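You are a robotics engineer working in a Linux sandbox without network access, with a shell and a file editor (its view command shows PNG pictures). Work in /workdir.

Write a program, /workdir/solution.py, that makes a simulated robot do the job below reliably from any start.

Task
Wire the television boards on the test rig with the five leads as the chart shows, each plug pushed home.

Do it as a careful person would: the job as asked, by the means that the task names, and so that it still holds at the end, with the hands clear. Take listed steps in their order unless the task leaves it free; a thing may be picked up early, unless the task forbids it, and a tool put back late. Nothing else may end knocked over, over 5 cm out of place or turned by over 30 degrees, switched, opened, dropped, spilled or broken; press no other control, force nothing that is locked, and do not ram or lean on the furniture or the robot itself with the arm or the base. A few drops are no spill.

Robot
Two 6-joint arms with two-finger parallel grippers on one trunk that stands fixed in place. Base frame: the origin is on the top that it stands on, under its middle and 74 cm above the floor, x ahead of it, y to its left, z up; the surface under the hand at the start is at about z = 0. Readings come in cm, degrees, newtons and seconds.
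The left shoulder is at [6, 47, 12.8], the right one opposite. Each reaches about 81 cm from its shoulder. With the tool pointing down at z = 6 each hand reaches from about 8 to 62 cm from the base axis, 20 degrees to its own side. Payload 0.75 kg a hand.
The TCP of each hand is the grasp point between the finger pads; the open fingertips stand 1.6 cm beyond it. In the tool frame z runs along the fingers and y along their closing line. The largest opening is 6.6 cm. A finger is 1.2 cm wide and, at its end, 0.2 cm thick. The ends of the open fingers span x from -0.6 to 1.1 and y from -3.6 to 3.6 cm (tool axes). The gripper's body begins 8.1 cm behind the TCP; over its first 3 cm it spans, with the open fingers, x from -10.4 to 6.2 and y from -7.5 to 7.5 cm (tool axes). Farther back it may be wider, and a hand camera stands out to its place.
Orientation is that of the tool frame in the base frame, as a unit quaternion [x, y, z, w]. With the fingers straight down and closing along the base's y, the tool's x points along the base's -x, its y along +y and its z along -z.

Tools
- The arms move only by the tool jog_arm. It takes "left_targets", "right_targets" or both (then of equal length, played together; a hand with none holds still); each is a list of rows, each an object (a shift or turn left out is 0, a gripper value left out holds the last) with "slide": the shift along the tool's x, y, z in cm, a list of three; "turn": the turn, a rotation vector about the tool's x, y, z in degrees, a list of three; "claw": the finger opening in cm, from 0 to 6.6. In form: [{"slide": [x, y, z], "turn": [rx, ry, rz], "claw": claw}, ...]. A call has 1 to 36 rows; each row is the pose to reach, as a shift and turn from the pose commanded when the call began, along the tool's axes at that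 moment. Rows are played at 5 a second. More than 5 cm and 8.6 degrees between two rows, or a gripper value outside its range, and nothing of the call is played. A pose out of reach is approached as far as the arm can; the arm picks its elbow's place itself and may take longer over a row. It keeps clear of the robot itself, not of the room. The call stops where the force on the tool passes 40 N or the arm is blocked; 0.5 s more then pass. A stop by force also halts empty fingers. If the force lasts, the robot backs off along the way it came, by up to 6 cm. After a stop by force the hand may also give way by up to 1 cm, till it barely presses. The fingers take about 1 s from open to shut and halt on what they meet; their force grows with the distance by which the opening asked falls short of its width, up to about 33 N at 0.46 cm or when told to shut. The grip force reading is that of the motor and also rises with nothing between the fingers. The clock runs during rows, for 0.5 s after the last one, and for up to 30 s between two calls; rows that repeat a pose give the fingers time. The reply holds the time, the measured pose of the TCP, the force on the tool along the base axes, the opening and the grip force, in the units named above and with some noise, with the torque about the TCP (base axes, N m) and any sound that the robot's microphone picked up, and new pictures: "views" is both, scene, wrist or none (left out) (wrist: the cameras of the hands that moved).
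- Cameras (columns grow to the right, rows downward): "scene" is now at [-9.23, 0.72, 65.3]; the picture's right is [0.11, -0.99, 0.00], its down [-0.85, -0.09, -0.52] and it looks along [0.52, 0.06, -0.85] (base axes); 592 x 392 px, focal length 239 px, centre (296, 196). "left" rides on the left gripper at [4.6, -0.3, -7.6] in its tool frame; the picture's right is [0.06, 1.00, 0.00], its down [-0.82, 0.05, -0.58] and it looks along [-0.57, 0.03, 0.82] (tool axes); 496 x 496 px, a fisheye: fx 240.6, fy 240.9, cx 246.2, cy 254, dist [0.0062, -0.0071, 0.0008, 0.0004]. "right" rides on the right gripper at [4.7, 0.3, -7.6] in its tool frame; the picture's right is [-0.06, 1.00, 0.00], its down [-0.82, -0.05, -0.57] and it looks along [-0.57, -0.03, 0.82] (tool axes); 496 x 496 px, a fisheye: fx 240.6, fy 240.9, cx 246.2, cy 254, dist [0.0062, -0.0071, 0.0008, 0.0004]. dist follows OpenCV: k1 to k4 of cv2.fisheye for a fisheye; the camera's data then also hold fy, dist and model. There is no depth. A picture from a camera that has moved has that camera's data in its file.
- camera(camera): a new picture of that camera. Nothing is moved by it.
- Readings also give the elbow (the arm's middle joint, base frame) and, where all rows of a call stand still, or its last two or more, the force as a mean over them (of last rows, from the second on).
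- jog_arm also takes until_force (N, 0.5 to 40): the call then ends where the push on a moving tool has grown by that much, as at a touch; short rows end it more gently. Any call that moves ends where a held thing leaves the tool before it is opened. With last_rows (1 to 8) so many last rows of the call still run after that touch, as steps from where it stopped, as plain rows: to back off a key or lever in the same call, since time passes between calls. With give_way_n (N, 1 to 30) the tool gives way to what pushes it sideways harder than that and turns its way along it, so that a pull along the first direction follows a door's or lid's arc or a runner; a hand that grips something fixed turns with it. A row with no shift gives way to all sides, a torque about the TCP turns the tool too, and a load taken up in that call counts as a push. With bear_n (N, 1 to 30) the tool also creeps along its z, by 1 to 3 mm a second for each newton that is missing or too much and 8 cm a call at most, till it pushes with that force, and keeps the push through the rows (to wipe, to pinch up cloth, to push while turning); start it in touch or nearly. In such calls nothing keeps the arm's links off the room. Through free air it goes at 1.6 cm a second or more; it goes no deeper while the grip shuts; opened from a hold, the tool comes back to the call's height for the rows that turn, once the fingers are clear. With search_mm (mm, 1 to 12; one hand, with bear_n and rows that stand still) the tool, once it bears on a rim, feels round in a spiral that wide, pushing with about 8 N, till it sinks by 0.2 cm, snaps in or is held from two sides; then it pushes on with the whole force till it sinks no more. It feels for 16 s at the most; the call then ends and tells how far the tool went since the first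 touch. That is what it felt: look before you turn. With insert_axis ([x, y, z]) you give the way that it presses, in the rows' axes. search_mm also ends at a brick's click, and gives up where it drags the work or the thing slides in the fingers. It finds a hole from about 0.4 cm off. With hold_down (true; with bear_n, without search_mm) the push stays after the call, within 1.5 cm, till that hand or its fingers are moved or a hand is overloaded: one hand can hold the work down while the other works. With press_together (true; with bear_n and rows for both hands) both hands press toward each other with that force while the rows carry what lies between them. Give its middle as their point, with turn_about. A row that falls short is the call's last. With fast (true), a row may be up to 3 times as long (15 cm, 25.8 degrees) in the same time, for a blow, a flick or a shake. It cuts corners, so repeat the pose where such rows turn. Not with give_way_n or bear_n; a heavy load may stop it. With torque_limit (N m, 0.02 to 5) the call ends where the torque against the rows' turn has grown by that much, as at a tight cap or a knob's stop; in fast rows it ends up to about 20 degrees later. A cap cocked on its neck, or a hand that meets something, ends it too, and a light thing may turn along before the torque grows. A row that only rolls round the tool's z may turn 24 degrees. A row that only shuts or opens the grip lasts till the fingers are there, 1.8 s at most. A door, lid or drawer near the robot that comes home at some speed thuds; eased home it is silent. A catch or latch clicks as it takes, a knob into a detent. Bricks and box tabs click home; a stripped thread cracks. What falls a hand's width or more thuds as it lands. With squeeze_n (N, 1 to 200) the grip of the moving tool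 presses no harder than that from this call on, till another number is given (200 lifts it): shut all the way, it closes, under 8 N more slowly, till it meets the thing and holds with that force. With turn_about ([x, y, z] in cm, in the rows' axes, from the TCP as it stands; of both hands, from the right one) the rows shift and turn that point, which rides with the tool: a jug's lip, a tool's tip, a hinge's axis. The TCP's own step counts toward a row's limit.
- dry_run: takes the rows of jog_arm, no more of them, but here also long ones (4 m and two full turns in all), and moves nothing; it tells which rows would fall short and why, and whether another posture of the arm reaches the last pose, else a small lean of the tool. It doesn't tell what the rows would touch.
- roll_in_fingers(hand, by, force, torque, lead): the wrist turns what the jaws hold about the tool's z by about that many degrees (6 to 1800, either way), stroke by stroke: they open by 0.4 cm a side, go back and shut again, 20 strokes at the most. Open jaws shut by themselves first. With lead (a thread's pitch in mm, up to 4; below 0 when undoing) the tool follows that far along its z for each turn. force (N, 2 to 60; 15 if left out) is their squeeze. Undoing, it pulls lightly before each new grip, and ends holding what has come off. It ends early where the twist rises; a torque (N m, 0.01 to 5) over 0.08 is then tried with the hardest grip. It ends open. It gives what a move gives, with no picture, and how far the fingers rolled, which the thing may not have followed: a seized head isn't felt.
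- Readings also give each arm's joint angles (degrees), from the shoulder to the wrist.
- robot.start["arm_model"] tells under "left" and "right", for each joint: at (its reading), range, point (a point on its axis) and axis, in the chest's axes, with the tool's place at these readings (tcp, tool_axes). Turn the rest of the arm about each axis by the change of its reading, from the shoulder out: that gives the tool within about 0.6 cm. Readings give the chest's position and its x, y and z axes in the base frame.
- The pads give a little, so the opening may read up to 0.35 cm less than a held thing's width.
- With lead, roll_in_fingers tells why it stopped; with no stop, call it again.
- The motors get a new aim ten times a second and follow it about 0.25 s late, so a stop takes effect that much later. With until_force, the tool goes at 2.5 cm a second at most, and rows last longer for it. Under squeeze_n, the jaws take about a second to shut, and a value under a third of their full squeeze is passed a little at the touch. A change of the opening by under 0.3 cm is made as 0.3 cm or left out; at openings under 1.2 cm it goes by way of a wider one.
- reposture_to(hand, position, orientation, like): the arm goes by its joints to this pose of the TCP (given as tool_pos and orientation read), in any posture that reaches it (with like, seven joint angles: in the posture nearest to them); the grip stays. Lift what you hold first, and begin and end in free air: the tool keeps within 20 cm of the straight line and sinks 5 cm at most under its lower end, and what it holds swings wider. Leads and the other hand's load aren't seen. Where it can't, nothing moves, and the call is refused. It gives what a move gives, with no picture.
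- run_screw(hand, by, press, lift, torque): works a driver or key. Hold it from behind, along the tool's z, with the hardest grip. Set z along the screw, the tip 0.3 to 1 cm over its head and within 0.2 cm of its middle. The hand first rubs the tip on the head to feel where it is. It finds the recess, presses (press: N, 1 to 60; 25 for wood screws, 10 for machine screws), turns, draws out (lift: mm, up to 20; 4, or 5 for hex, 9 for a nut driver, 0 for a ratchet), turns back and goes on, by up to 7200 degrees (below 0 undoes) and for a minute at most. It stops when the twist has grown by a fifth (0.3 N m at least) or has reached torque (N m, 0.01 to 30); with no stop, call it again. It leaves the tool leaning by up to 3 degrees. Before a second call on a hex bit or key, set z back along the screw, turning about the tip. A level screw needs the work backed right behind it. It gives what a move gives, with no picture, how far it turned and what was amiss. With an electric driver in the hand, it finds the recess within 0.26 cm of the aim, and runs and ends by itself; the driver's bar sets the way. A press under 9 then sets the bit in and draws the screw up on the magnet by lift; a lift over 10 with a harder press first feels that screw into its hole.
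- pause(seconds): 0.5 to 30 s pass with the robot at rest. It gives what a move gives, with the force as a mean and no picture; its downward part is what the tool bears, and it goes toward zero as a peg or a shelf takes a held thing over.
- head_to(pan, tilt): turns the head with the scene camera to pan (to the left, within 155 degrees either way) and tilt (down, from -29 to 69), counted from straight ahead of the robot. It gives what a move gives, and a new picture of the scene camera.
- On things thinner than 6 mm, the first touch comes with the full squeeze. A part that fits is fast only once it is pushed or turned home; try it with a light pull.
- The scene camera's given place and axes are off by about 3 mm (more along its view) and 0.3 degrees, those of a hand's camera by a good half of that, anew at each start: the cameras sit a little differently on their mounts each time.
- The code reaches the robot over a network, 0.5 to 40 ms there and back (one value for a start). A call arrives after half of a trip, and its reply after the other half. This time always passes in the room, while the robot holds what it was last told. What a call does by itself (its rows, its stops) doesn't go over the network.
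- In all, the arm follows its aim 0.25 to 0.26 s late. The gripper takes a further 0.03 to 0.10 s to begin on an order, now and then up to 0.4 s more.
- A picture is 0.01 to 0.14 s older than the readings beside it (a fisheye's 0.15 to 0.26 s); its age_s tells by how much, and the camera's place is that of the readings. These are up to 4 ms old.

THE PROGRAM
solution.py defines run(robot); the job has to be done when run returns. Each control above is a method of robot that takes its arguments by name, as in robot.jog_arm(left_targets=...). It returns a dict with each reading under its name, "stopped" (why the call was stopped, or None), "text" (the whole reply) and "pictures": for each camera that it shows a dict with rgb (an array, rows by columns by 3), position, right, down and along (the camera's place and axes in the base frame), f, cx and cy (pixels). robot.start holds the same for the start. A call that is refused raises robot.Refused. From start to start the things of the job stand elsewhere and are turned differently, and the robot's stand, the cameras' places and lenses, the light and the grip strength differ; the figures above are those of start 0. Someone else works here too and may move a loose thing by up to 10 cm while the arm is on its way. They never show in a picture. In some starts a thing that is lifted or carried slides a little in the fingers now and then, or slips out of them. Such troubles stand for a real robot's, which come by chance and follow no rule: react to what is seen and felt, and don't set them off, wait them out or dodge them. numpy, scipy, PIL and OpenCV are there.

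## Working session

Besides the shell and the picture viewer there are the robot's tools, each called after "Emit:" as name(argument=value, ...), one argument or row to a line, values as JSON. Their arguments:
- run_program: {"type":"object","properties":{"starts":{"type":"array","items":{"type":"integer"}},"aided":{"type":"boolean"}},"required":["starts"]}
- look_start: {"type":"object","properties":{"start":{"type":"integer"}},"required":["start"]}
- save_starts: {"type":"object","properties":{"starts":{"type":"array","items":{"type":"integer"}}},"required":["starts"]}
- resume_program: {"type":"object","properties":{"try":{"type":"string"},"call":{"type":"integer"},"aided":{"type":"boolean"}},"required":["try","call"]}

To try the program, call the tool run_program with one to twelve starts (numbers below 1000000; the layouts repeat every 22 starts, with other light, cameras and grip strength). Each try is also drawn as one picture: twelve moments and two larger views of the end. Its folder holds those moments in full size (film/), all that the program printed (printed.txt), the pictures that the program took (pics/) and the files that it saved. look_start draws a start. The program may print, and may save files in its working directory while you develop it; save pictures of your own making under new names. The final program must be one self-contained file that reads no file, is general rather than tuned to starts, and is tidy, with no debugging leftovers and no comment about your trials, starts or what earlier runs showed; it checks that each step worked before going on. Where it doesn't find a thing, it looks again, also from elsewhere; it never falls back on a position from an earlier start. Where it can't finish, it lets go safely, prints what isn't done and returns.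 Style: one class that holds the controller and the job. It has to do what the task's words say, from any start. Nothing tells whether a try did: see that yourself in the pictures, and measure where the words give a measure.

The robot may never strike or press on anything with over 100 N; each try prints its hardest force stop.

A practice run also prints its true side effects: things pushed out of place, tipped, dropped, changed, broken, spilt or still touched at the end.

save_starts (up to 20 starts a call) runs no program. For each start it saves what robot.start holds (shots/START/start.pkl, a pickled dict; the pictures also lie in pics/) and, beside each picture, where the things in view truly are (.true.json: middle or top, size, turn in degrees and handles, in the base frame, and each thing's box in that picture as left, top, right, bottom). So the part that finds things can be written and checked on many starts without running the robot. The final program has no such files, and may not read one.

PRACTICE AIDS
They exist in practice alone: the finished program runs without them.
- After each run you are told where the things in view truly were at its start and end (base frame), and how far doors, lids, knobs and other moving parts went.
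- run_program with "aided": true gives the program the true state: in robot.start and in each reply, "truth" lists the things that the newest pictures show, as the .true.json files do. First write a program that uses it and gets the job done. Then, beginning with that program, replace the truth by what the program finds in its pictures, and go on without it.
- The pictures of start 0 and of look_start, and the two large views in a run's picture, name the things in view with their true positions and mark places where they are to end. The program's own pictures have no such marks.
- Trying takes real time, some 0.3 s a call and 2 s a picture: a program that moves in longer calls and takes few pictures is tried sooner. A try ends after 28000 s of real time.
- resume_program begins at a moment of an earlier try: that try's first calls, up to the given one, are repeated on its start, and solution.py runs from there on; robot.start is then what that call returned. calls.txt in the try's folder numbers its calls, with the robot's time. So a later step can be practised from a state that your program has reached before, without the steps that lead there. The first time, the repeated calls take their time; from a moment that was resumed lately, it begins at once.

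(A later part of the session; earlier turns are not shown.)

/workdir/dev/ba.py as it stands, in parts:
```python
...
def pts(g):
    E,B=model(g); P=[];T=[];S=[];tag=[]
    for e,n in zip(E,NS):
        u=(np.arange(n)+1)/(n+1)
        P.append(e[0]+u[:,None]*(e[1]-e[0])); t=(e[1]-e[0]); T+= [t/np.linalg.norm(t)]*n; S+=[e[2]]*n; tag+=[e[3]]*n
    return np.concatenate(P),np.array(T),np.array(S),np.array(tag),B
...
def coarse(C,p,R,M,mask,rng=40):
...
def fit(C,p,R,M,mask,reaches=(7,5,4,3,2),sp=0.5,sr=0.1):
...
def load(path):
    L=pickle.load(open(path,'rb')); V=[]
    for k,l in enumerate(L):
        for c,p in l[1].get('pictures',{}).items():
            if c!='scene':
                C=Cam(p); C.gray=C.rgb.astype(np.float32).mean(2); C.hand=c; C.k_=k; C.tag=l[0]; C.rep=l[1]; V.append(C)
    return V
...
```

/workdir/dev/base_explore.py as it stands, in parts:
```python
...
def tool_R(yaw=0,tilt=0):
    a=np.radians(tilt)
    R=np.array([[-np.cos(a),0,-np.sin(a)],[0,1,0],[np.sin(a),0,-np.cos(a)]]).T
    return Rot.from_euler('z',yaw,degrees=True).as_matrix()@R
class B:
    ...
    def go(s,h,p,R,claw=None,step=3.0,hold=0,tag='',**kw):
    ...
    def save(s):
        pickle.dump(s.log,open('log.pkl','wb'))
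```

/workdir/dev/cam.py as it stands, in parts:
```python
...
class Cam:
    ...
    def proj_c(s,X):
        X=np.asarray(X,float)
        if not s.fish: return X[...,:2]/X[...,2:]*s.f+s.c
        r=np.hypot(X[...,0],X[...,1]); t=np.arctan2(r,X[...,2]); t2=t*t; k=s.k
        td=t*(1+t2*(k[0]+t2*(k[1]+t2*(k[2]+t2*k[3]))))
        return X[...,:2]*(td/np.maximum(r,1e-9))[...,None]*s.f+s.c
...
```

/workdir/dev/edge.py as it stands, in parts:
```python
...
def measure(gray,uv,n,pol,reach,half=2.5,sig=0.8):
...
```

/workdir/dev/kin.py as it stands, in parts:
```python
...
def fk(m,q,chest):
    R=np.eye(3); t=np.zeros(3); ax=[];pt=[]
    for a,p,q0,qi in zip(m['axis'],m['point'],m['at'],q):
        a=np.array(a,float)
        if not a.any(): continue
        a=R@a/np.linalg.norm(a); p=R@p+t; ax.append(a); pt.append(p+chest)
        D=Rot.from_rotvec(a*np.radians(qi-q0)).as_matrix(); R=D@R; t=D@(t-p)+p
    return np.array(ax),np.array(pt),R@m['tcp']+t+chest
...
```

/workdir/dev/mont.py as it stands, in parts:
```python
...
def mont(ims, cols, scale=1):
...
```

```bash
cd /workdir; cat > dev/bl.py <<'EOF'
from kin import *
np.set_printoptions(linewidth=200,suppress=True)
A=load('runs/004_start0/log.pkl'); V=[C for C in A if C.tag!='fing']
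poses,masks,g=pickle.load(open('dev/poses2.pkl','rb')); S=pickle.load(open('shots/0/start.pkl','rb'))
M=pts(g); org=np.array([g['ox'],g['oy'],g['oz']]); prev=None; out=[]
for C in V:
    if C.tag=='c':
        R=coarse(C,C.p-org,C.R,M,masks[C.hand]); po=(C.p-org,R); base=None
    else: po=(C.p+dp,dR@C.R)
    pose,r=fit(C,*po,M,masks[C.hand],sp=2); dp=pose[0]-C.p; dR=pose[1]@C.R.T
    h=C.hand; tcp=np.array(C.rep[h+'_tool_pos']); true=pose[0]+org+dR@(tcp-C.p)
    ax,pt,_=fk(S['arm_model'][h],C.rep[h+'_joint angles'],np.array(S['chest position']))
    J=np.r_[np.cross(ax,tcp-pt).T,ax.T]
    e=np.r_[true-tcp,Rot.from_matrix(dR).as_rotvec()]
    if base is None: base=e; print(h,tcp,e[:3].round(2),np.degrees(e[3:]).round(1))
    q=np.array(C.rep[h+'_joint angles'])[[0,1,3,4,5,6]]
    if h=='left': print('  ',C.tag,(e-base)[:3].round(2),np.degrees((e-base)[3:]).round(2),'joint',np.degrees(np.linalg.solve(J,e-base)).round(2),'dq',(q-prev).round(1) if prev is not None else '')
    prev=q
F=[C for C in A if C.tag=='fing']
cv2.imwrite('dev/v/a.png',mont([np.clip((C.rgb[::-1,::-1,::-1]/255.)**0.6*255,0,255).astype(np.uint8)[40:330,20:476] for C in F[:6]],2,1.9))
EOF
python3 dev/bl.py
```

```text
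left [28.18 20.88  5.9 ] [-0.84 -0.4   0.46] [-2.6  1.6  1.7]
   c [0. 0. 0.] [0. 0. 0.] joint [-0. -0.  0.  0.  0. -0.] dq 
   lin0 [-0.1  -0.   -0.06] [ 0.11 -0.13  0.01] joint [ 0.26  0.02  0.15 -0.3  -0.05  0.47] dq [-1.1  0.8 -0.3  0.  -0.2 -1.3]
   lin0 [ 0.09  0.07 -0.08] [ 0.07 -0.14  0.03] joint [-0.12  0.09  0.11 -0.26 -0.2   0.12] dq [0.1 0.  0.  0.  0.  0.2]
   lin0 [ 0.12 -0.01 -0.03] [ 0.18 -0.09  0.29] joint [-0.04  0.25 -0.24 -0.24  0.18  0.36] dq [0.9 0.  0.4 0.  0.  0.9]
   lin0 [ 0.13  0.05 -0.02] [0.17 0.27 0.21] joint [-0.33  0.22 -0.29  0.3   0.29 -0.38] dq [ 1.5 -0.7  0.9 -0.2  0.   1.7]
   lin0 [-0.12 -0.03 -0.07] [0.14 0.16 0.09] joint [ 0.18  0.12 -0.03  0.08  0.16  0.2 ] dq [-1.   0.  -0.2  0.   0.  -1.2]
   lin1 [-0.11 -0.2  -0.06] [0.22 0.02 0.14] joint [ 0.45  0.37 -0.33 -0.17  0.3   0.64] dq [-1.3 -0.3  0.8  0.  -0.4 -1.2]
   lin1 [ 0.01 -0.   -0.08] [ 0.3  -0.15  0.27] joint [ 0.19  0.26 -0.1  -0.45  0.17  0.71] dq [ 0.1 -0.1  0.   0.  -0.1  0.1]
   lin1 [-0.01  0.09 -0.06] [0.24 0.05 0.23] joint [ 0.    0.09  0.01 -0.11  0.2   0.26] dq [ 0.6  0.3 -0.9  0.   0.3  0.6]
   lin1 [-0.03  0.17 -0.07] [ 0.02 -0.03  0.04] joint [-0.09 -0.19  0.4  -0.1  -0.22  0.07] dq [ 1.   1.4 -1.7  0.   0.5  0.9]
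   lin1 [-0.    0.27 -0.01] [-0.06 -0.06 -0.13] joint [-0.27 -0.41  0.58 -0.05 -0.33 -0.3 ] dq [-0.6 -0.4  1.   0.  -0.2 -0.5]
   lin2 [-0.01 -0.04 -0.08] [ 0.21 -0.    0.16] joint [ 0.13  0.26 -0.14 -0.17  0.14  0.37] dq [ 0.  -1.   0.   0.4  1.4 -0.7]
   lin2 [-0.02 -0.02 -0.05] [0.33 0.05 0.26] joint [ 0.15  0.26 -0.22 -0.15  0.38  0.42] dq [ 0.   0.   0.   0.  -0.1  0. ]
   lin2 [-0.03  0.05 -0.01] [0.25 0.16 0.07] joint [ 0.01  0.07 -0.11  0.08  0.33 -0.06] dq [ 0.   0.   0.1 -0.2 -1.3  0.5]
   lin2 [-0.04 -0.01  0.15] [0.11 0.09 0.09] joint [ 0.06 -0.13 -0.21  0.15  0.5  -0.06] dq [ 0.   1.2  0.7 -0.6 -1.8  0.9]
   lin2 [-0.01 -0.05 -0.08] [-0.05 -0.    0.07] joint [ 0.06  0.16 -0.01 -0.04 -0.15  0.2 ] dq [ 0.  -0.1  0.   0.3  1.4 -0.3]
   rnd [-0.07 -0.22 -0.02] [-0.38  0.44  0.2 ] joint [-0.01  0.18 -0.3   0.76 -0.04 -0.27] dq [ 0.2  0.   0.4 -2.4  0.1  1.2]
   rnd [-0.24 -0.08 -0.23] [ 1.29 -0.97 -0.59] joint [ 1.35  0.48  0.1  -2.26  0.31  2.13] dq [-2.4  0.  -0.8  5.7 -1.3 -5.8]
   rnd [ 0.15 -0.23 -0.89] [-0.54 -6.6   1.01] joint [  3.44   0.42   3.22 -10.48  -4.81  12.76] dq [ 2.9 -1.1  2.1 -5.6 -0.5  6.5]
   rnd [-0.11  0.16 -1.37] [ -1.12 -11.98   0.57] joint [  6.08  -1.32   7.48 -17.27  -9.4   19.82] dq [ 0.5  0.  -2.1  2.4  2.7  0.7]
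   rnd [-0.76  0.54 -2.09] [ -0.83 -20.38   1.1 ] joint [ 10.98  -2.92  13.47 -31.35 -14.88  36.09] dq [-2.1  0.   0.2 -1.5 -1.7 -0.4]
   rnd [ 0.07  0.34 -2.57] [ -0.97 -20.31   0.22] joint [  9.7   -1.71  12.44 -27.96 -15.72  31.04] dq [ 1.9  1.7 -2.8  1.3  4.2 -0.5]
   rnd [ 0.2   0.4  -4.48] [  0.75 -36.74   4.26] joint [ 19.77  -0.96  19.54 -56.95 -25.46  66.04] dq [-0.5 -2.1  3.9  1.7 -4.4 -0.9]
   rnd [-0.44  1.12 -2.58] [  0.01 -18.7    0.46] joint [  9.38  -2.58  13.23 -27.38 -14.74  30.06] dq [-0.2  0.3 -2.5 -0.9  2.7 -0.2]
left [28.21  2.82  5.71] [-0.93 -0.39  0.37] [-2.8  2.1  1.1]
   c [0. 0. 0.] [0. 0. 0.] joint [-0. -0.  0.  0.  0.  0.] dq [ 11.6  27.5 -40.2   0.8  15.5   5.6]
   lin0 [-0.16 -0.03  0.02] [0.07 0.05 0.04] joint [ 0.19 -0.02 -0.01  0.02  0.17  0.18] dq [-0.8  0.9 -1.3  0.1  0.1 -0.8]
   lin0 [ 0.1   0.03 -0.02] [ 0.16 -0.04  0.26] joint [-0.07  0.16 -0.23 -0.09  0.25  0.17] dq [0.1 0.1 0.  0.  0.  0.2]
   lin0 [ 0.16 -0.02  0.16] [ 0.01 -0.08 -0.15] joint [-0.15 -0.02 -0.3  -0.02  0.22 -0.35] dq [ 0.7 -0.1  0.7  0.  -0.2  1. ]
   lin0 [ 0.25 -0.04  0.17] [-0.02  0.17  0.43] joint [-0.32  0.17 -0.68  0.26  0.53 -0.13] dq [ 1.2  0.   1.3 -0.1 -0.4  1.3]
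   lin0 [ 0.41  0.07 -0.17] [-0.25 -2.21 -1.07] joint [ 0.28 -0.35  1.37 -2.45 -1.94  0.7 ] dq [-0.8  0.  -0.3  0.1  0.  -0.9]
   lin1 [ 0.01 -0.15 -0.02] [0.23 0.1  0.26] joint [ 0.06  0.45 -0.76  0.08  0.61  0.13] dq [-0.4 -1.1  2.   0.  -0.8 -0.1]
   lin1 [-0.03  0.08 -0.07] [0.32 0.09 0.21] joint [ 0.02  0.13 -0.09  0.    0.34  0.15] dq [-0.1 -0.1 -0.3  0.   0.   0. ]
   lin1 [-0.03  0.11  0.  ] [-0.02  0.03 -0.05] joint [-0.03 -0.23  0.37  0.02 -0.17 -0.05] dq [ 0.1  0.4 -2.   0.   0.9  0. ]
   lin1 [-0.02  0.16 -0.06] [ 0.06  0.2  -0.03] joint [-0.11 -0.19  0.42  0.17 -0.16 -0.17] dq [ 0.3  1.6 -2.8  0.1  1.2  0. ]
   lin1 [ 0.04 -0.22  0.23] [0.05 0.08 0.4 ] joint [ 0.03  0.33 -1.06  0.16  0.88  0.16] dq [ 0.   0.   2.2  0.  -1.   0. ]
   lin2 [-0.04 -0.02 -0.  ] [-0.    0.12  0.03] joint [ 0.01  0.03 -0.07  0.13  0.07 -0.03] dq [ 0.  -0.7 -0.1  0.1  1.1 -0.5]
   lin2 [-0.04 -0.01  0.05] [0.12 0.3  0.1 ] joint [-0.04  0.08 -0.3   0.32  0.41 -0.18] dq [ 0.   0.  -0.1  0.   0.   0. ]
   lin2 [ 0.01 -0.    0.07] [0.1  0.15 0.06] joint [-0.05  0.04 -0.24  0.16  0.33 -0.14] dq [-0.1 -0.1  0.3  0.  -1.   0.1]
   lin2 [-0.04 -0.02  0.07] [0.26 0.2  0.21] joint [ 0.02  0.16 -0.46  0.18  0.64 -0.01] dq [ 0.   0.   0.4 -0.1 -1.3  0.5]
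   lin2 [-0.01 -0.11  0.04] [-0.11  0.07  0.22] joint [ 0.03  0.13 -0.33  0.12  0.17  0.16] dq [ 0.   0.   0.1  0.   0.8 -0.1]
   rnd [-0.33  0.08  0.14] [-0.5   0.65 -0.21] joint [ 0.02 -0.69  0.77  0.82 -0.45 -0.38] dq [ 0.   1.3 -2.3 -2.2  1.8  1.3]
   rnd [0.21 0.02 0.05] [-0.02  0.19  0.15] joint [-0.31  0.1  -0.31  0.25  0.18 -0.31] dq [1.3 0.  0.3 0.6 0.4 2.4]
   rnd [ 0.59 -0.27  0.72] [ 0.83  8.34 -0.42] joint [-3.62  1.81 -6.27  9.84  5.85 -9.96] dq [-1.4 -1.5  2.9  0.6 -2.8 -1.1]
   rnd [ 0.18 -0.22 -0.14] [ 0.24 -0.12  0.53] joint [-0.01  0.77 -1.   -0.2   0.53  0.49] dq [-0.1 -2.1  2.2  1.8 -0.4 -3.2]
   rnd [-0.18  0.21  0.54] [ 0.04 -0.31  0.4 ] joint [ 0.25 -0.87  0.44 -0.33  0.52  0.69] dq [-0.4  2.3 -2.6  1.5  0.3 -1.9]
   rnd [0.95 0.13 0.7 ] [-0.73  8.95  0.01] joint [ -4.55   0.56  -4.39  10.71   3.43 -10.23] dq [ 1.1  0.8 -1.4 -5.2  1.4  3.1]
   rnd [ 1.14 -0.37  0.9 ] [ 2.3  11.41  1.95] joint [ -4.89   4.61 -11.67  12.15  11.54 -10.13] dq [-2.   0.2 -3.1  4.5  2.6 -2.9]
   rnd [ 0.64 -0.26  0.54] [0.31 0.42 1.35] joint [-0.7   0.8  -2.62  0.65  2.3  -0.22] dq [ 1.5 -0.8  6.3 -2.  -5.3  2.8]
right [ 28.12 -20.36   5.95] [0.11 0.04 0.33] [0.6 2.1 2.9]
right [27.56 -2.62  5.81] [-0.01  0.02  0.56] [0.5 2.5 3.2]
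```

View /workdir/dev/v/a.png

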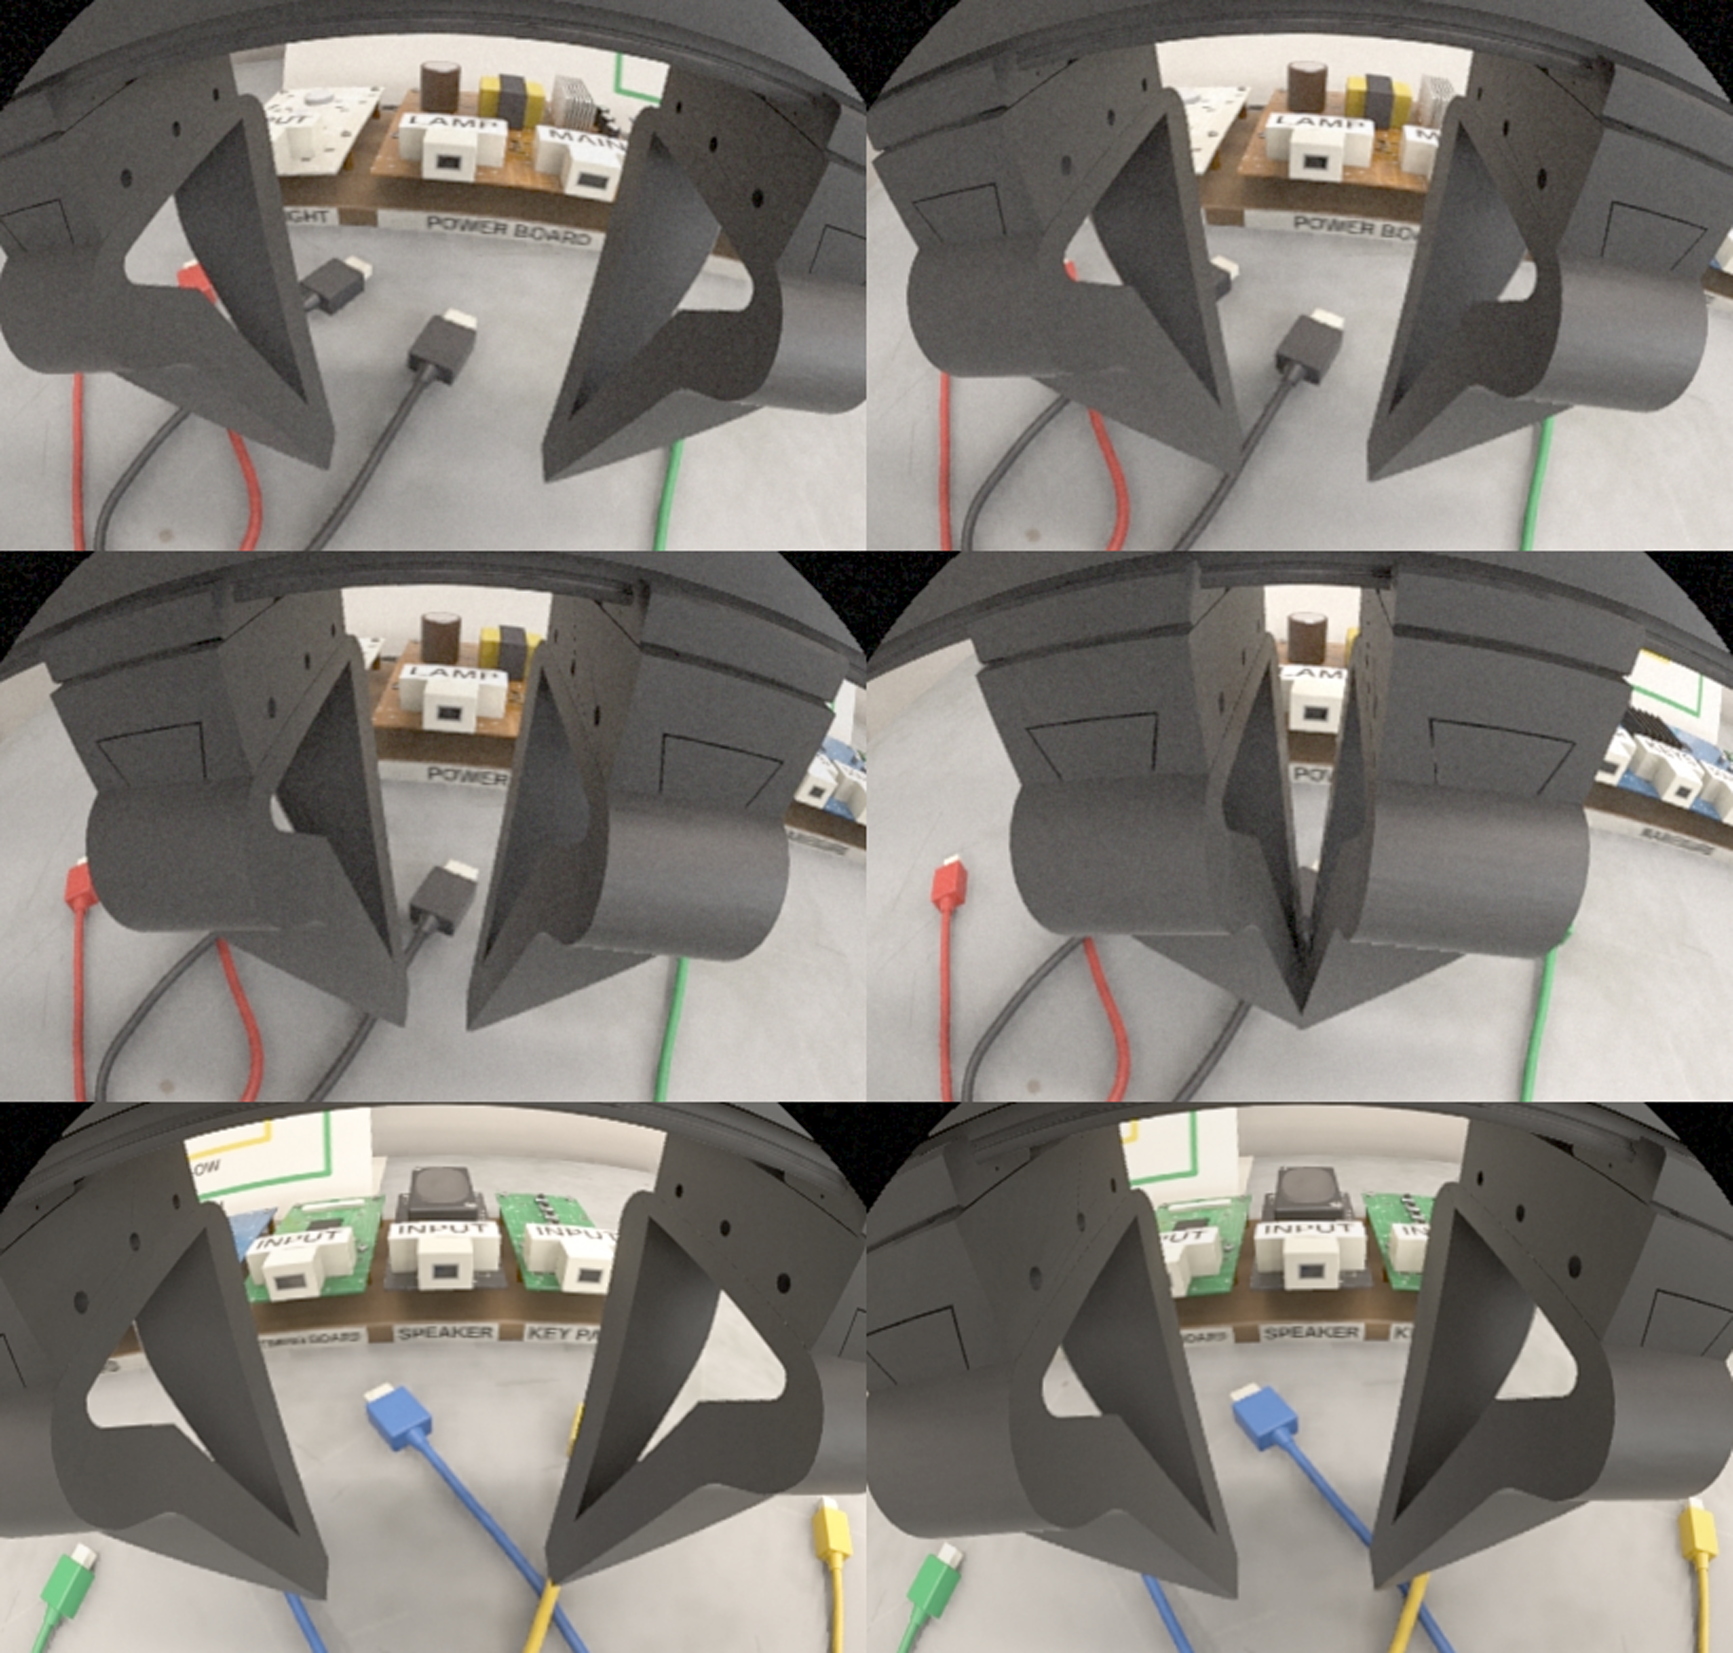

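```bash
cd /workdir; cat > dev/fing.py <<'EOF'
from ba import *
np.set_printoptions(linewidth=200,suppress=True)
A=load('runs/004_start0/log.pkl'); F=[C for C in A if C.tag=='fing']
def mount(C,h):
    Q=Rot.from_quat(C.rep[h+'_orientation']).as_matrix(); return Q.T@(C.p-C.rep[h+'_tool_pos']),Q.T@C.R
pt={'A':[(0,1,329,470),(0,-1,546,482),(1,1,374,474),(1,-1,504,480),(2,1,404,476),(2,-1,469,479)],
'B':[(0,1,335,437),(0,-1,542,443),(1,1,377,440),(1,-1,501,443),(2,1,408,437),(2,-1,467,440)],
'C':[(0,1,258,112),(0,-1,636,125),(1,1,317,105),(1,-1,582,108),(2,1,359,100),(2,-1,530,100)],
'C2':[(0,1,232,57),(0,-1,668,68),(1,1,290,45),(1,-1,607,50),(2,1,342,40),(2,-1,553,42)],
'D':[(0,1,115,373),(0,-1,760,408),(1,1,164,378),(1,-1,706,410),(2,1,205,382),(2,-1,655,405)],
'E':[(0,1,45,372),(1,1,95,375),(1,-1,810,412),(2,1,130,380),(2,-1,760,408)],
'F':[(0,1,0,300),(1,1,42,298),(1,-1,840,335),(2,1,87,300),(2,-1,788,330)],
'G':[(1,1,8,152),(2,1,50,138),(2,-1,833,158)]}
X={}
for k,v in pt.items():
    def res(x):
        r=[]
        for i,s,u,w in v:
            C=F[i]; p,R=mount(C,'left'); P=np.array([x[0],s*(x[1]+C.rep['left_width']/2),x[2]])
            r+=list(C.proj_c((P-p)@R)-[495-(u/1.9+20),495-(w/1.9+40)])
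        return r
    o=least_squares(res,[0,0,0]); print(k,o.x.round(2),np.abs(o.fun).mean().round(1)); X[k]=o.x
# edge refinement over all starts
V=[]
for s in range(20):
    S=pickle.load(open(f'shots/{s}/start.pkl','rb'))
    for h in ('left','right'):
        C=Cam(S['pictures'][h]); C.gray=C.rgb.astype(np.float32).mean(2); C.rep=S; C.hand=h; C.id=2*s+(h=='right'); V.append(C)
for C in F:
    if C.rep[C.hand+'_width']>1: C.id=int(C.hand=='right'); V.append(C)
for C in V: C.m=mount(C,C.hand)
for h in ('left','right'):
    ms=np.array([C.m[0] for C in V[:40] if C.hand==h]); print(h,ms.mean(0),ms.std(0))
def outline(x,w):
    A,B,Cc,D=x.reshape(4,3); P=[];T=[]
    for a,b,us in ((A,B,(0.35,0.65)),(B,Cc,np.linspace(.05,.9,14)),(D,A,np.linspace(.2,.93,10))):
        for u in us: P.append(a+u*(b-a)); T.append((b-a)/np.linalg.norm(b-a))
    P=np.array(P)+[0,w/2,0];T=np.array(T)
    return np.r_[P,P*[1,-1,1]],np.r_[T,-T*[1,-1,1]]
x0=np.r_[X['A'],X['B'],X['C'],X['D']]; x=np.r_[x0,np.zeros(120)]
for reach in (10,8,5,3,2):
    obs=[]
    for C in V:
        P,T=outline(x[:12],C.rep[C.hand+'_width']); p=C.m[0]+x[12+3*C.id:15+3*C.id]; R=C.m[1]
        uv=C.proj_c((P-p)@R); t=C.proj_c((P+.01*T-p)@R)-uv; t/=np.linalg.norm(t,axis=1,keepdims=True); n=np.stack([-t[:,1],t[:,0]],1)
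        off,st=measure(C.gray,uv,n,np.ones(len(uv)),reach); obs.append((uv+off[:,None]*n,n,np.minimum(st/15,1)))
    def res(x):
        r=[(x[:12]-x0)*0.5,x[12:]*1.0]
        for C,(q,n,w) in zip(V,obs):
            P,T=outline(x[:12],C.rep[C.hand+'_width']); p=C.m[0]+x[12+3*C.id:15+3*C.id]
            r.append(((C.proj_c((P-p)@C.m[1])-q)*n).sum(1)*w)
        return np.concatenate(r)
    o=least_squares(res,x,loss='cauchy',f_scale=reach/4,max_nfev=6); x=o.x; print(np.median(np.abs(o.fun[132:])),np.mean([ob[2].mean() for ob in obs]))
print(x[:12].reshape(4,3).round(3)); d=x[12:].reshape(-1,3); print(d.mean(0),d.std(0),d[:2])
tm=np.array([C.m[0] for C in V[:40]])+d; print(tm[0::2].mean(0),tm[0::2].std(0),tm[1::2].mean(0),tm[1::2].std(0))
EOF
time python3 dev/fing.py
```

```text
A [0.15 0.18 3.02] 1.5
B [-0.73  0.1   2.69] 1.6
C [-2.93  0.76 -4.87] 1.9
C2 [-2.7   0.95 -6.05] 1.9
D [ 1.42  2.48 -2.69] 1.1
E [ 1.21  4.64 -2.35] 3.3
F [ 1.76  3.23 -4.78] 1.7
G [ 0.89  3.42 -6.48] 0.8
left [ 4.6472422  -0.29258835 -7.59178876] [0.03269894 0.03368355 0.01366167]
right [ 4.64146681  0.33187911 -7.61309596] [0.09992709 0.10045654 0.01414355]
0.7407221616819126 0.9087468250564309
0.3064589236232621 0.9341374646295009
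0.16692019749261605 0.9124113440820938
0.12608425045366245 0.9046072872489516
0.1082812016424729 0.8929411107359648
[[ 0.848  0.034  1.764]
 [-0.138 -0.009  1.644]
 [-2.864  0.755 -5.882]
 [ 1.636  2.07  -2.46 ]]
[-0.00974019  0.01609789  0.00967348] [0.15864917 0.10808522 0.19211514] [[ 0.29911733  0.09637509 -0.41737929]
 [-0.24644473 -0.13091136 -0.07875972]]
[ 4.64957194 -0.23506057 -7.55111858] [0.15697405 0.07396442 0.20182719] [ 4.61965668  0.30654712 -7.63441919] [0.13903734 0.07722256 0.17129648]
real	0m23.537s
user	0m25.333s
sys	0m0.376s
```

```bash
cd /workdir; cat dev/base_explore.py > solution.py; cat >> solution.py <<'EOF'
def run(robot):
    b=B(robot)
    try:
        b.go('left',[24,24,14],tool_R(),claw=1.0,hold=2,tag='a')
        b.go('right',[24,-20,14],tool_R(),claw=1.0,hold=2,tag='b')
        for h,ys,x0 in (('left',[21.1,2.7],32.0),('right',[-20.7,-2.9],31.1)):
            for y in ys:
                R=tool_R(0,15)
                b.go(h,[x0-2,y,4.0],R,claw=1.0,hold=3,tag='pre')
                b.go(h,[x0-0.6,y,4.0],R,hold=3,views='wrist',tag='c')
                for d in (0,0.5,1,1.5,2,2.5,3,3.5,4):
                    r=b.go(h,[x0+d,y,4.0],R,step=0.3,hold=3,tag='push',**(dict(views='wrist') if d in (1,2,3) else {}))
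                    print('    ',r[h+'_mean force'],r[h+'_wrist_torque'])
                    if np.linalg.norm(r[h+'_mean force'])>24 or r['stopped']: break
                b.go(h,[x0-2,y,4.0],R,step=0.6,hold=2,tag='off')
            b.go(h,[24,ys[0],14],tool_R(),hold=2,tag='back')
    finally:
        b.save()
EOF
```

```text
(no output)
```

Emit:
run_program(
  starts=[0],
)

```text
start 0: the program ran to its end; ended at 68 s after 38 calls; force stops 0; side effects: none; picture: runs/005_start0/film.png
truly, at the start (base frame, cm): red lead middle [18.8, 29.3, 0.3]; red plug middle [24.3, 36.0, 0.5], turned -60.0 degrees; red plug middle [27.3, 31.1, 0.5], turned -58.0 degrees; black lead middle [19.0, 26.0, 0.5]; black plug middle [27.7, 24.6, 0.5], turned -120.0 degrees; black plug middle [25.0, 20.1, 0.5], turned -111.0 degrees; blue lead middle [18.8, -20.1, 0.4]; blue plug middle [24.4, -12.9, 0.5], turned -56.0 degrees; blue plug middle [27.3, -18.5, 0.5], turned -56.0 degrees; yellow lead middle [15.5, -27.6, 0.4]; yellow plug middle [26.4, -25.9, 0.5], turned -111.0 degrees; yellow plug middle [21.5, -35.9, 0.5], turned -110.0 degrees; green lead middle [13.5, 5.2, 0.2]; green plug middle [25.7, 10.7, 0.5], turned -108.0 degrees; green plug middle [20.1, -6.5, 0.5], turned -108.0 degrees; wiring chart middle [55.4, 9.3, 11.5], turned -89.0 degrees
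truly, at the end (base frame, cm): red lead middle [18.8, 29.3, 0.3]; red plug middle [24.3, 36.0, 0.5], turned -60.0 degrees; red plug middle [27.3, 31.1, 0.5], turned -58.0 degrees; black lead middle [19.0, 26.0, 0.5]; black plug middle [27.7, 24.6, 0.5], turned -120.0 degrees; black plug middle [25.0, 20.1, 0.5], turned -111.0 degrees; blue lead middle [18.8, -20.1, 0.4]; blue plug middle [24.4, -12.9, 0.5], turned -56.0 degrees; blue plug middle [27.3, -18.5, 0.5], turned -56.0 degrees; yellow lead middle [15.5, -27.6, 0.4]; yellow plug middle [26.4, -25.9, 0.5], turned -111.0 degrees; yellow plug middle [21.5, -35.9, 0.5], turned -110.0 degrees; green lead middle [13.5, 5.2, 0.2]; green plug middle [25.7, 10.7, 0.5], turned -108.0 degrees; green plug middle [20.1, -6.5, 0.5], turned -108.0 degrees; wiring chart middle [55.4, 9.3, 11.5], turned -89.0 degrees
 [ 29.1 -20.7   4. ] err [-0.13  0.3   0.49] [ 1.04 -0.29  0.02] F [0.3, 1.1, 1.6] w 0.91 0.0 None
c right t 41.0 cmd [ 30.5 -20.7   4. ] err [-0.28 -0.16  0.13] [ 0.44 -0.06  0.17] F [-0.3, -1.6, 0.6] w 0.91 0.0 None
push right t 42.8 cmd [ 31.1 -20.7   4. ] err [-0.23 -0.07  0.2 ] [ 0.44 -0.06  0.17] F [-2.4, -2.4, 1.2] w 0.91 0.0 None
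     [-1.69, -2.29, 0.15] [0.0, -0.03, 0.0]
push right t 44.3 cmd [ 31.6 -20.7   4. ] err [-0.63 -0.04  0.22] [ 0.58  0.07 -0.04] F [-7.2, -5.6, 5.7] w 0.96 2.5 None
     [-7.53, -5.83, 6.16] [0.04, -0.2, -0.04]
push right t 45.8 cmd [ 32.1 -20.7   4. ] err [-1.12  0.    0.22] [ 0.42  0.64 -0.52] F [-15.8, -10.8, 12.9] w 1.03 4.4 None
     [-15.19, -10.66, 12.63] [0.0, -0.23, -0.18]
push right t 47.3 cmd [ 32.6 -20.7   4. ] err [-1.61  0.04  0.21] [ 0.23  0.99 -0.89] F [-22.5, -14.9, 18.2] w 1.1 6.0 None
     [-22.13, -14.97, 17.92] [-0.09, -0.35, -0.33]
off right t 49.5 cmd [ 29.1 -20.7   4. ] err [ 0.08  0.03 -0.2 ] [ 0.14  0.3  -0.21] F [2.7, 3.0, -0.5] w 0.91 0.0 None
pre right t 51.8 cmd [29.1 -2.9  4. ] err [ 0.01 -0.08  0.12] [ 0.21 -0.4   0.14] F [-1.8, -4.3, -0.4] w 0.91 0.0 None
c right t 53.1 cmd [30.5 -2.9  4. ] err [ 0.   -0.02  0.21] [ 0.23 -0.29  0.03] F [-1.9, -2.9, 0.1] w 0.91 0.0 None
push right t 54.8 cmd [31.1 -2.9  4. ] err [-0.14 -0.12  0.15] [ 0.13 -0.29 -0.1 ] F [-1.9, -4.1, -0.4] w 0.91 0.1 None
     [-2.13, -3.76, 0.43] [0.07, -0.04, 0.04]
push right t 56.4 cmd [31.6 -2.9  4. ] err [-0.51 -0.02  0.14] [ 0.21 -0.06  0.14] F [-4.1, -6.1, -0.2] w 0.94 0.4 None
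     [-3.61, -5.43, 0.38] [0.09, -0.08, 0.0]
push right t 57.9 cmd [32.1 -2.9  4. ] err [-1.01  0.03  0.15] [-0.21  0.3  -0.14] F [-7.4, -9.9, 3.3] w 1.01 3.1 None
     [-7.84, -10.23, 3.09] [0.07, -0.11, -0.09]
push right t 59.4 cmd [32.6 -2.9  4. ] err [-1.52  0.05  0.16] [-0.42  0.64 -0.29] F [-11.5, -14.2, 5.2] w 1.06 4.9 None
     [-11.4, -13.94, 5.25] [0.05, -0.13, -0.17]
push right t 60.9 cmd [33.1 -2.9  4. ] err [-2.02  0.08  0.16] [-0.54  0.75 -0.3 ] F [-13.7, -16.8, 6.4] w 1.1 6.8 None
     [-14.07, -16.75, 7.25] [0.04, -0.2, -0.23]
push right t 62.5 cmd [33.6 -2.9  4. ] err [-2.52  0.23  0.17] [-0.64  1.22 -0.43] F [-18.3, -19.7, 9.4] w 1.15 7.9 None
     [-17.97, -20.32, 10.12] [0.01, -0.24, -0.32]
off right t 65.0 cmd [29.1 -2.9  4. ] err [ 0.07 -0.15 -0.89] [-1.02  0.41 -0.13] F [3.3, 4.4, -1.5] w 0.91 0.0 None
back right t 67.5 cmd [ 24.  -20.7  14. ] err [-0.04  0.2  -0.13] [ 0.   -0.11  0.  ] F [1.7, 3.5, -0.4] w 0.91 0.0 None
```

```bash
cd /workdir; cat > dev/st.py <<'EOF'
from kin import *
np.set_printoptions(linewidth=200,suppress=True)
L=pickle.load(open('runs/005_start0/log.pkl','rb')); S=pickle.load(open('shots/0/start.pkl','rb'))
poses,masks,g=pickle.load(open('dev/poses2.pkl','rb')); M=pts(g); org=np.array([g['ox'],g['oy'],g['oz']])
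for k,(tag,rep,cmd) in enumerate(L):
    if tag not in('c','push'): continue
    h='left' if k<len(L)/2 and abs(rep['left_tool_pos'][2]-4)<2 else 'right'
    q=rep[h+'_joint angles']; ax,pt,tcp=fk(S['arm_model'][h],q,np.array(S['chest position']))
    p=np.array(rep[h+'_tool_pos']); Q=Rot.from_quat(rep[h+'_orientation']).as_matrix()
    J=np.r_[np.cross(ax,p-pt).T,ax.T]
    e=np.degrees(np.linalg.solve(J,np.r_[cmd[h][0]-p,Rot.from_matrix(cmd[h][1]@Q.T).as_rotvec()]))
    tau=-J.T@np.r_[rep[h+'_mean force'],np.array(rep[h+'_wrist_torque'])*100]/100
    print(tag,h,p,'e',e.round(2),'tau',tau.round(2),'F',rep[h+'_mean force'])
ims=[C.rgb[::-1,::-1,::-1][150:330,130:370] for C in load('runs/005_start0/log.pkl')]
cv2.imwrite('dev/v/a.png',mont(ims,4,1.7))
EOF
python3 dev/st.py
```

```text
c left [31.23 21.26  4.12] e [-0.16  0.54 -0.49  0.26 -0.03 -0.55] tau [ 0.09 -0.09 -1.04 -0.07 -0.68 -0.  ] F [-1.98, 2.25, 0.8]
push left [31.33 21.02  4.05] e [-0.86  0.64 -0.74 -0.18 -0.03 -0.28] tau [-0.72  0.74 -2.31 -0.46 -1.45 -0.02] F [-8.07, 5.41, 3.89]
push left [31.3  20.92  4.01] e [-1.47  0.79 -0.93 -0.7  -0.51 -0.73] tau [-1.71  1.31 -3.2  -0.99 -2.08 -0.18] F [-13.53, 6.5, 6.34]
push left [31.29 20.8   3.91] e [-2.18  0.86 -1.21 -0.88 -0.76 -1.77] tau [-2.42  2.06 -4.49 -1.39 -3.07 -0.27] F [-19.33, 9.38, 9.82]
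push left [31.26 20.71  3.86] e [-2.82  1.02 -1.49 -1.24 -1.12 -2.49] tau [-2.97  2.46 -5.7  -1.78 -3.91 -0.37] F [-24.05, 11.74, 12.05]
c left [31.43  2.89  4.07] e [ 0.    0.34 -0.5   0.38  0.14 -0.2 ] tau [ 0.05 -0.16 -1.26 -0.11 -0.79 -0.  ] F [-2.23, 4.17, 0.26]
push left [31.44  2.65  4.08] e [-0.6   0.42 -0.57  0.    0.02 -0.27] tau [-0.62  0.18 -1.78 -0.39 -1.29 -0.05] F [-4.91, 6.03, 1.38]
push left [31.42  2.51  4.04] e [-1.15  0.45 -0.65 -0.17 -0.24 -0.72] tau [-1.34  0.37 -2.31 -0.66 -1.75 -0.11] F [-7.55, 7.64, 2.15]
push left [31.39  2.23  4.  ] e [-1.74  0.2  -0.24 -0.45 -0.78 -1.34] tau [-1.91  0.62 -2.85 -0.92 -2.28 -0.19] F [-10.07, 9.57, 3.12]
push left [31.38  2.02  3.94] e [-2.27  0.22 -0.36 -0.67 -0.74 -1.69] tau [-2.94  0.51 -3.24 -1.25 -2.56 -0.18] F [-12.45, 9.78, 3.26]
push left [31.35  1.85  3.95] e [-2.79  0.39 -0.6  -0.93 -0.73 -1.88] tau [-3.64  0.82 -3.42 -1.54 -2.76 -0.26] F [-14.56, 10.59, 3.97]
push left [31.34  1.61  3.94] e [-3.34  0.32 -0.46 -1.13 -0.98 -2.21] tau [-4.24  1.24 -3.83 -1.79 -3.27 -0.34] F [-17.02, 12.43, 5.21]
push left [31.33  1.37  3.9 ] e [-3.93  0.25 -0.42 -1.19 -1.11 -2.65] tau [-5.12  1.59 -3.93 -2.09 -3.49 -0.38] F [-19.2, 12.86, 6.1]
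push left [31.31  1.22  3.89] e [-4.42  0.27 -0.41 -1.48 -1.42 -2.77] tau [-5.63  1.49 -4.28 -2.27 -3.75 -0.38] F [-20.66, 13.58, 6.16]
c right [ 30.22 -20.86   4.13] e [-0.09  0.85 -0.86 -0.18  0.45  0.1 ] tau [ 0.09 -0.14 -0.95  0.01 -0.57  0.05] F [-1.54, -2.16, 0.44]
push right [ 30.87 -20.77   4.2 ] e [-0.1   0.77 -0.6  -0.25  0.26  0.17] tau [ 0.13 -0.17 -1.02 -0.04 -0.54 -0.  ] F [-1.69, -2.29, 0.15]
push right [ 30.97 -20.74   4.22] e [-0.6   1.15 -1.05 -0.36  0.24 -0.48] tau [-0.48  1.58 -1.67 -0.27 -1.41 -0.05] F [-7.53, -5.83, 6.16]
push right [ 30.98 -20.7    4.22] e [-1.15  1.32 -1.17 -0.84 -0.43 -1.1 ] tau [-1.15  3.18 -3.15 -0.75 -2.85 -0.18] F [-15.19, -10.66, 12.63]
push right [ 30.99 -20.66   4.21] e [-1.79  1.53 -1.44 -1.01 -0.92 -1.92] tau [-1.76  4.44 -4.63 -1.13 -4.19 -0.29] F [-22.13, -14.97, 17.92]
c right [30.5  -2.92  4.21] e [-0.06  0.38 -0.28  0.23  0.19 -0.18] tau [ 0.17 -0.4  -1.3  -0.07 -0.74  0.03] F [-1.66, -3.87, -0.24]
push right [30.96 -3.02  4.15] e [-0.18  0.53 -0.67  0.32  0.27 -0.49] tau [-0.04 -0.08 -1.14 -0.11 -0.74  0.02] F [-2.13, -3.76, 0.43]
push right [31.09 -2.92  4.14] e [-0.52  0.68 -0.91  0.06  0.34 -0.51] tau [-0.23 -0.25 -1.78 -0.25 -1.13 -0.02] F [-3.61, -5.43, 0.38]
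push right [31.09 -2.87  4.15] e [-1.04  0.64 -0.75 -0.13 -0.46 -1.05] tau [-0.8   0.58 -2.87 -0.56 -2.29 -0.1 ] F [-7.84, -10.23, 3.09]
push right [31.08 -2.85  4.16] e [-1.51  0.79 -0.95 -0.38 -0.86 -1.49] tau [-1.37  1.25 -3.73 -0.85 -3.21 -0.18] F [-11.4, -13.94, 5.25]
push right [31.08 -2.82  4.16] e [-2.03  1.04 -1.38 -0.4  -0.95 -2.01] tau [-1.78  1.97 -4.24 -1.   -3.89 -0.23] F [-14.07, -16.75, 7.25]
push right [31.08 -2.67  4.17] e [-2.48  1.02 -1.23 -0.84 -1.43 -2.33] tau [-2.55  3.   -4.87 -1.31 -4.82 -0.31] F [-17.97, -20.32, 10.12]
```

View /workdir/dev/v/a.png

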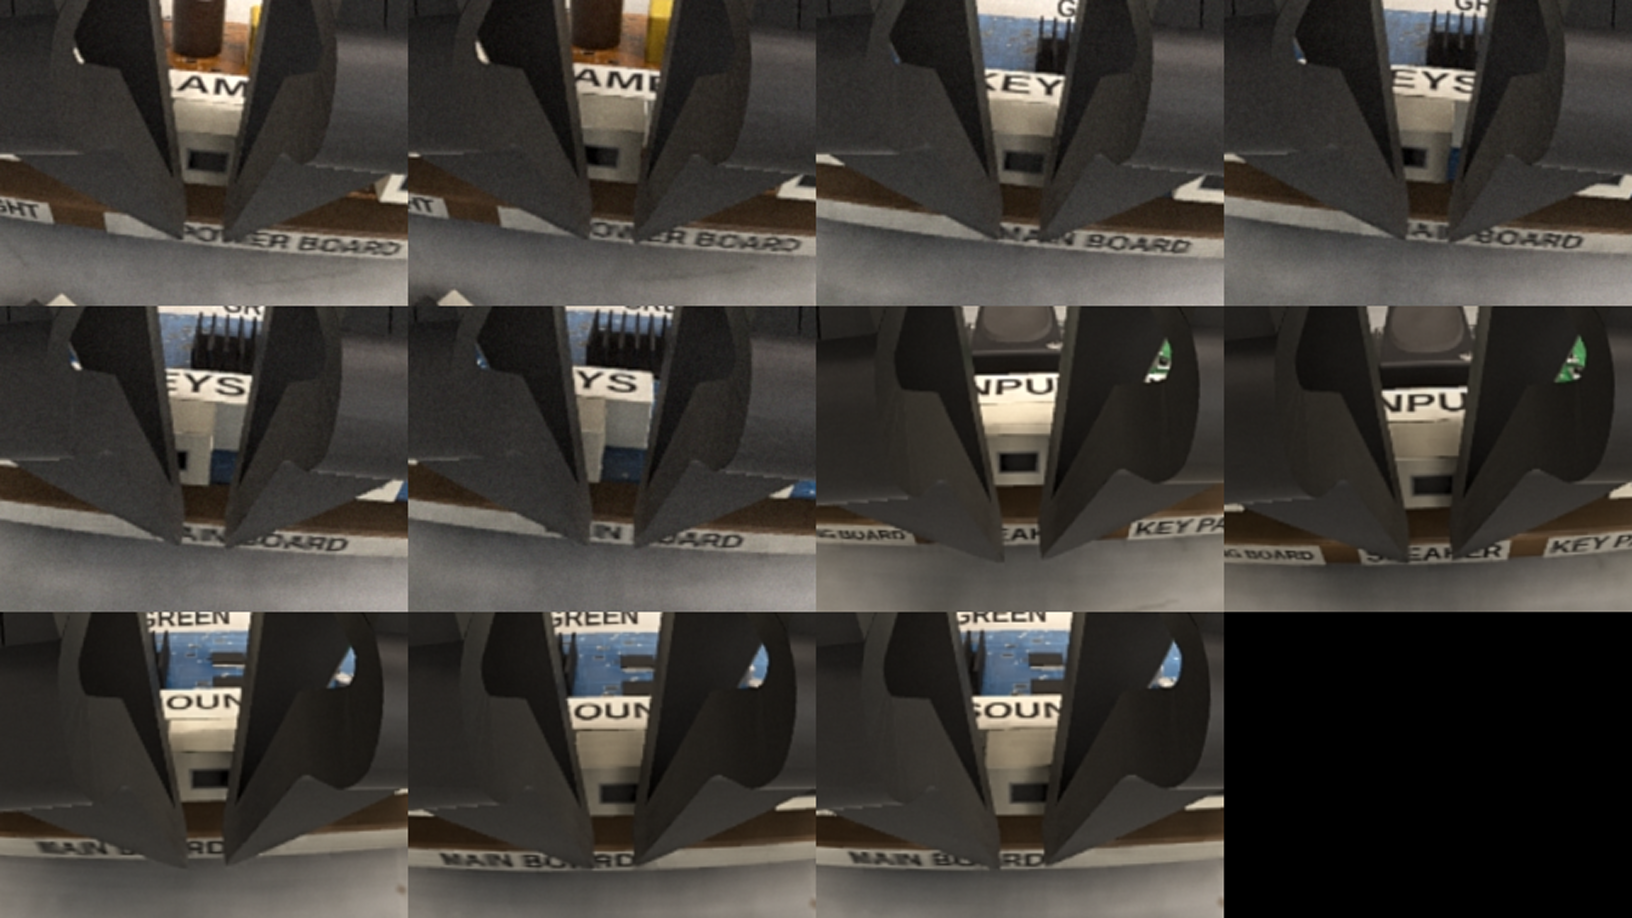

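```bash
cd /workdir; cat > dev/lab.py <<'EOF'
from ba import *
V=[C for C in load('runs/003_start0/log.pkl') if C.tag!='plug']
poses,masks,g=pickle.load(open('dev/poses2.pkl','rb'))
ys=np.arange(34,-32,-0.02); zs=np.arange(1.2,-0.8,-0.02)
G=np.stack(np.broadcast_arrays(g['bx'],ys[None,:],zs[:,None]),-1)
acc=np.zeros(G.shape); W=np.zeros(G.shape[:2])+1e-9
for C,(p,R) in zip(V,poses):
    if C.tag not in('v20','v38'): continue
    uv=C.proj_c((G-p)@R).astype(np.float32)
    im=cv2.remap(C.rgb,uv[...,0],uv[...,1],cv2.INTER_CUBIC); m=cv2.remap((~masks[C.hand]).astype(np.float32),uv[...,0],uv[...,1],cv2.INTER_LINEAR)
    w=m*(np.linalg.norm(uv-C.c,axis=2)<240)/np.linalg.norm(G-p,axis=2)**10*1e10
    acc+=im*w[...,None]; W+=w
im=(acc/W[...,None]).astype(np.uint8)[...,::-1].copy()
pr=(im[32:40].astype(float).mean(0)); s=pr[:,0]/pr[:,2]>0.68
print('label edges',(ys[np.flatnonzero(np.diff(s.astype(int)))]-0.0375).round(2))
print('z prof',[(round(z+0.305,2),int(v)) for z,v in zip(zs[::3],np.median(im[:,1900:2050,0],axis=1)[::3])])
cv2.imwrite('dev/v/a.png',np.vstack([im[:,:1650],im[:,1650:]]))
exec(open('dev/fing.py').read().split('X={}')[0])
for k,v in pt.items():
    def res(x):
        r=[]
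        for i,s,u,w in v:
            C=F[i]; p,R=mount(C,'left'); p=p+[0.299,0.096,-0.417]; P=np.array([x[0],s*(x[1]+C.rep['left_width']/2),x[2]])
            r+=list(C.proj_c((P-p)@R)-[495-(u/1.9+20),495-(w/1.9+40)])
        return r
    o=least_squares(res,[0,0,0]); print(k,o.x.round(2),np.abs(o.fun).mean().round(1))
EOF
python3 dev/lab.py
```

```text
label edges [ 32.82  26.04  24.24  11.96  10.14 -10.04 -11.4  -16.84 -18.04 -22.66
 -23.84 -28.5  -30.08]
z prof [(np.float64(1.5), 18), (np.float64(1.44), 19), (np.float64(1.38), 19), (np.float64(1.32), 20), (np.float64(1.26), 20), (np.float64(1.2), 20), (np.float64(1.14), 23), (np.float64(1.08), 30), (np.float64(1.02), 44), (np.float64(0.96), 61), (np.float64(0.9), 91), (np.float64(0.84), 112), (np.float64(0.78), 117), (np.float64(0.72), 119), (np.float64(0.66), 119), (np.float64(0.6), 119), (np.float64(0.54), 118), (np.float64(0.48), 116), (np.float64(0.42), 115), (np.float64(0.36), 114), (np.float64(0.3), 112), (np.float64(0.24), 110), (np.float64(0.18), 109), (np.float64(0.12), 109), (np.float64(0.06), 110), (np.float64(0.0), 111), (np.float64(-0.06), 109), (np.float64(-0.12), 102), (np.float64(-0.18), 93), (np.float64(-0.24), 91), (np.float64(-0.3), 93), (np.float64(-0.36), 97), (np.float64(-0.42), 100), (np.float64(-0.48), 103)]
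A [0.71 0.08 1.99] 0.7
B [-0.15  0.01  1.73] 0.7
C [-2.26  0.65 -5.42] 1.2
C2 [-2.03  0.82 -6.55] 0.6
D [ 1.87  2.29 -3.33] 1.0
E [ 1.89  3.99 -3.34] 2.6
F [ 2.31  2.84 -5.45] 0.9
G [ 1.71  2.83 -7.05] 0.9
```

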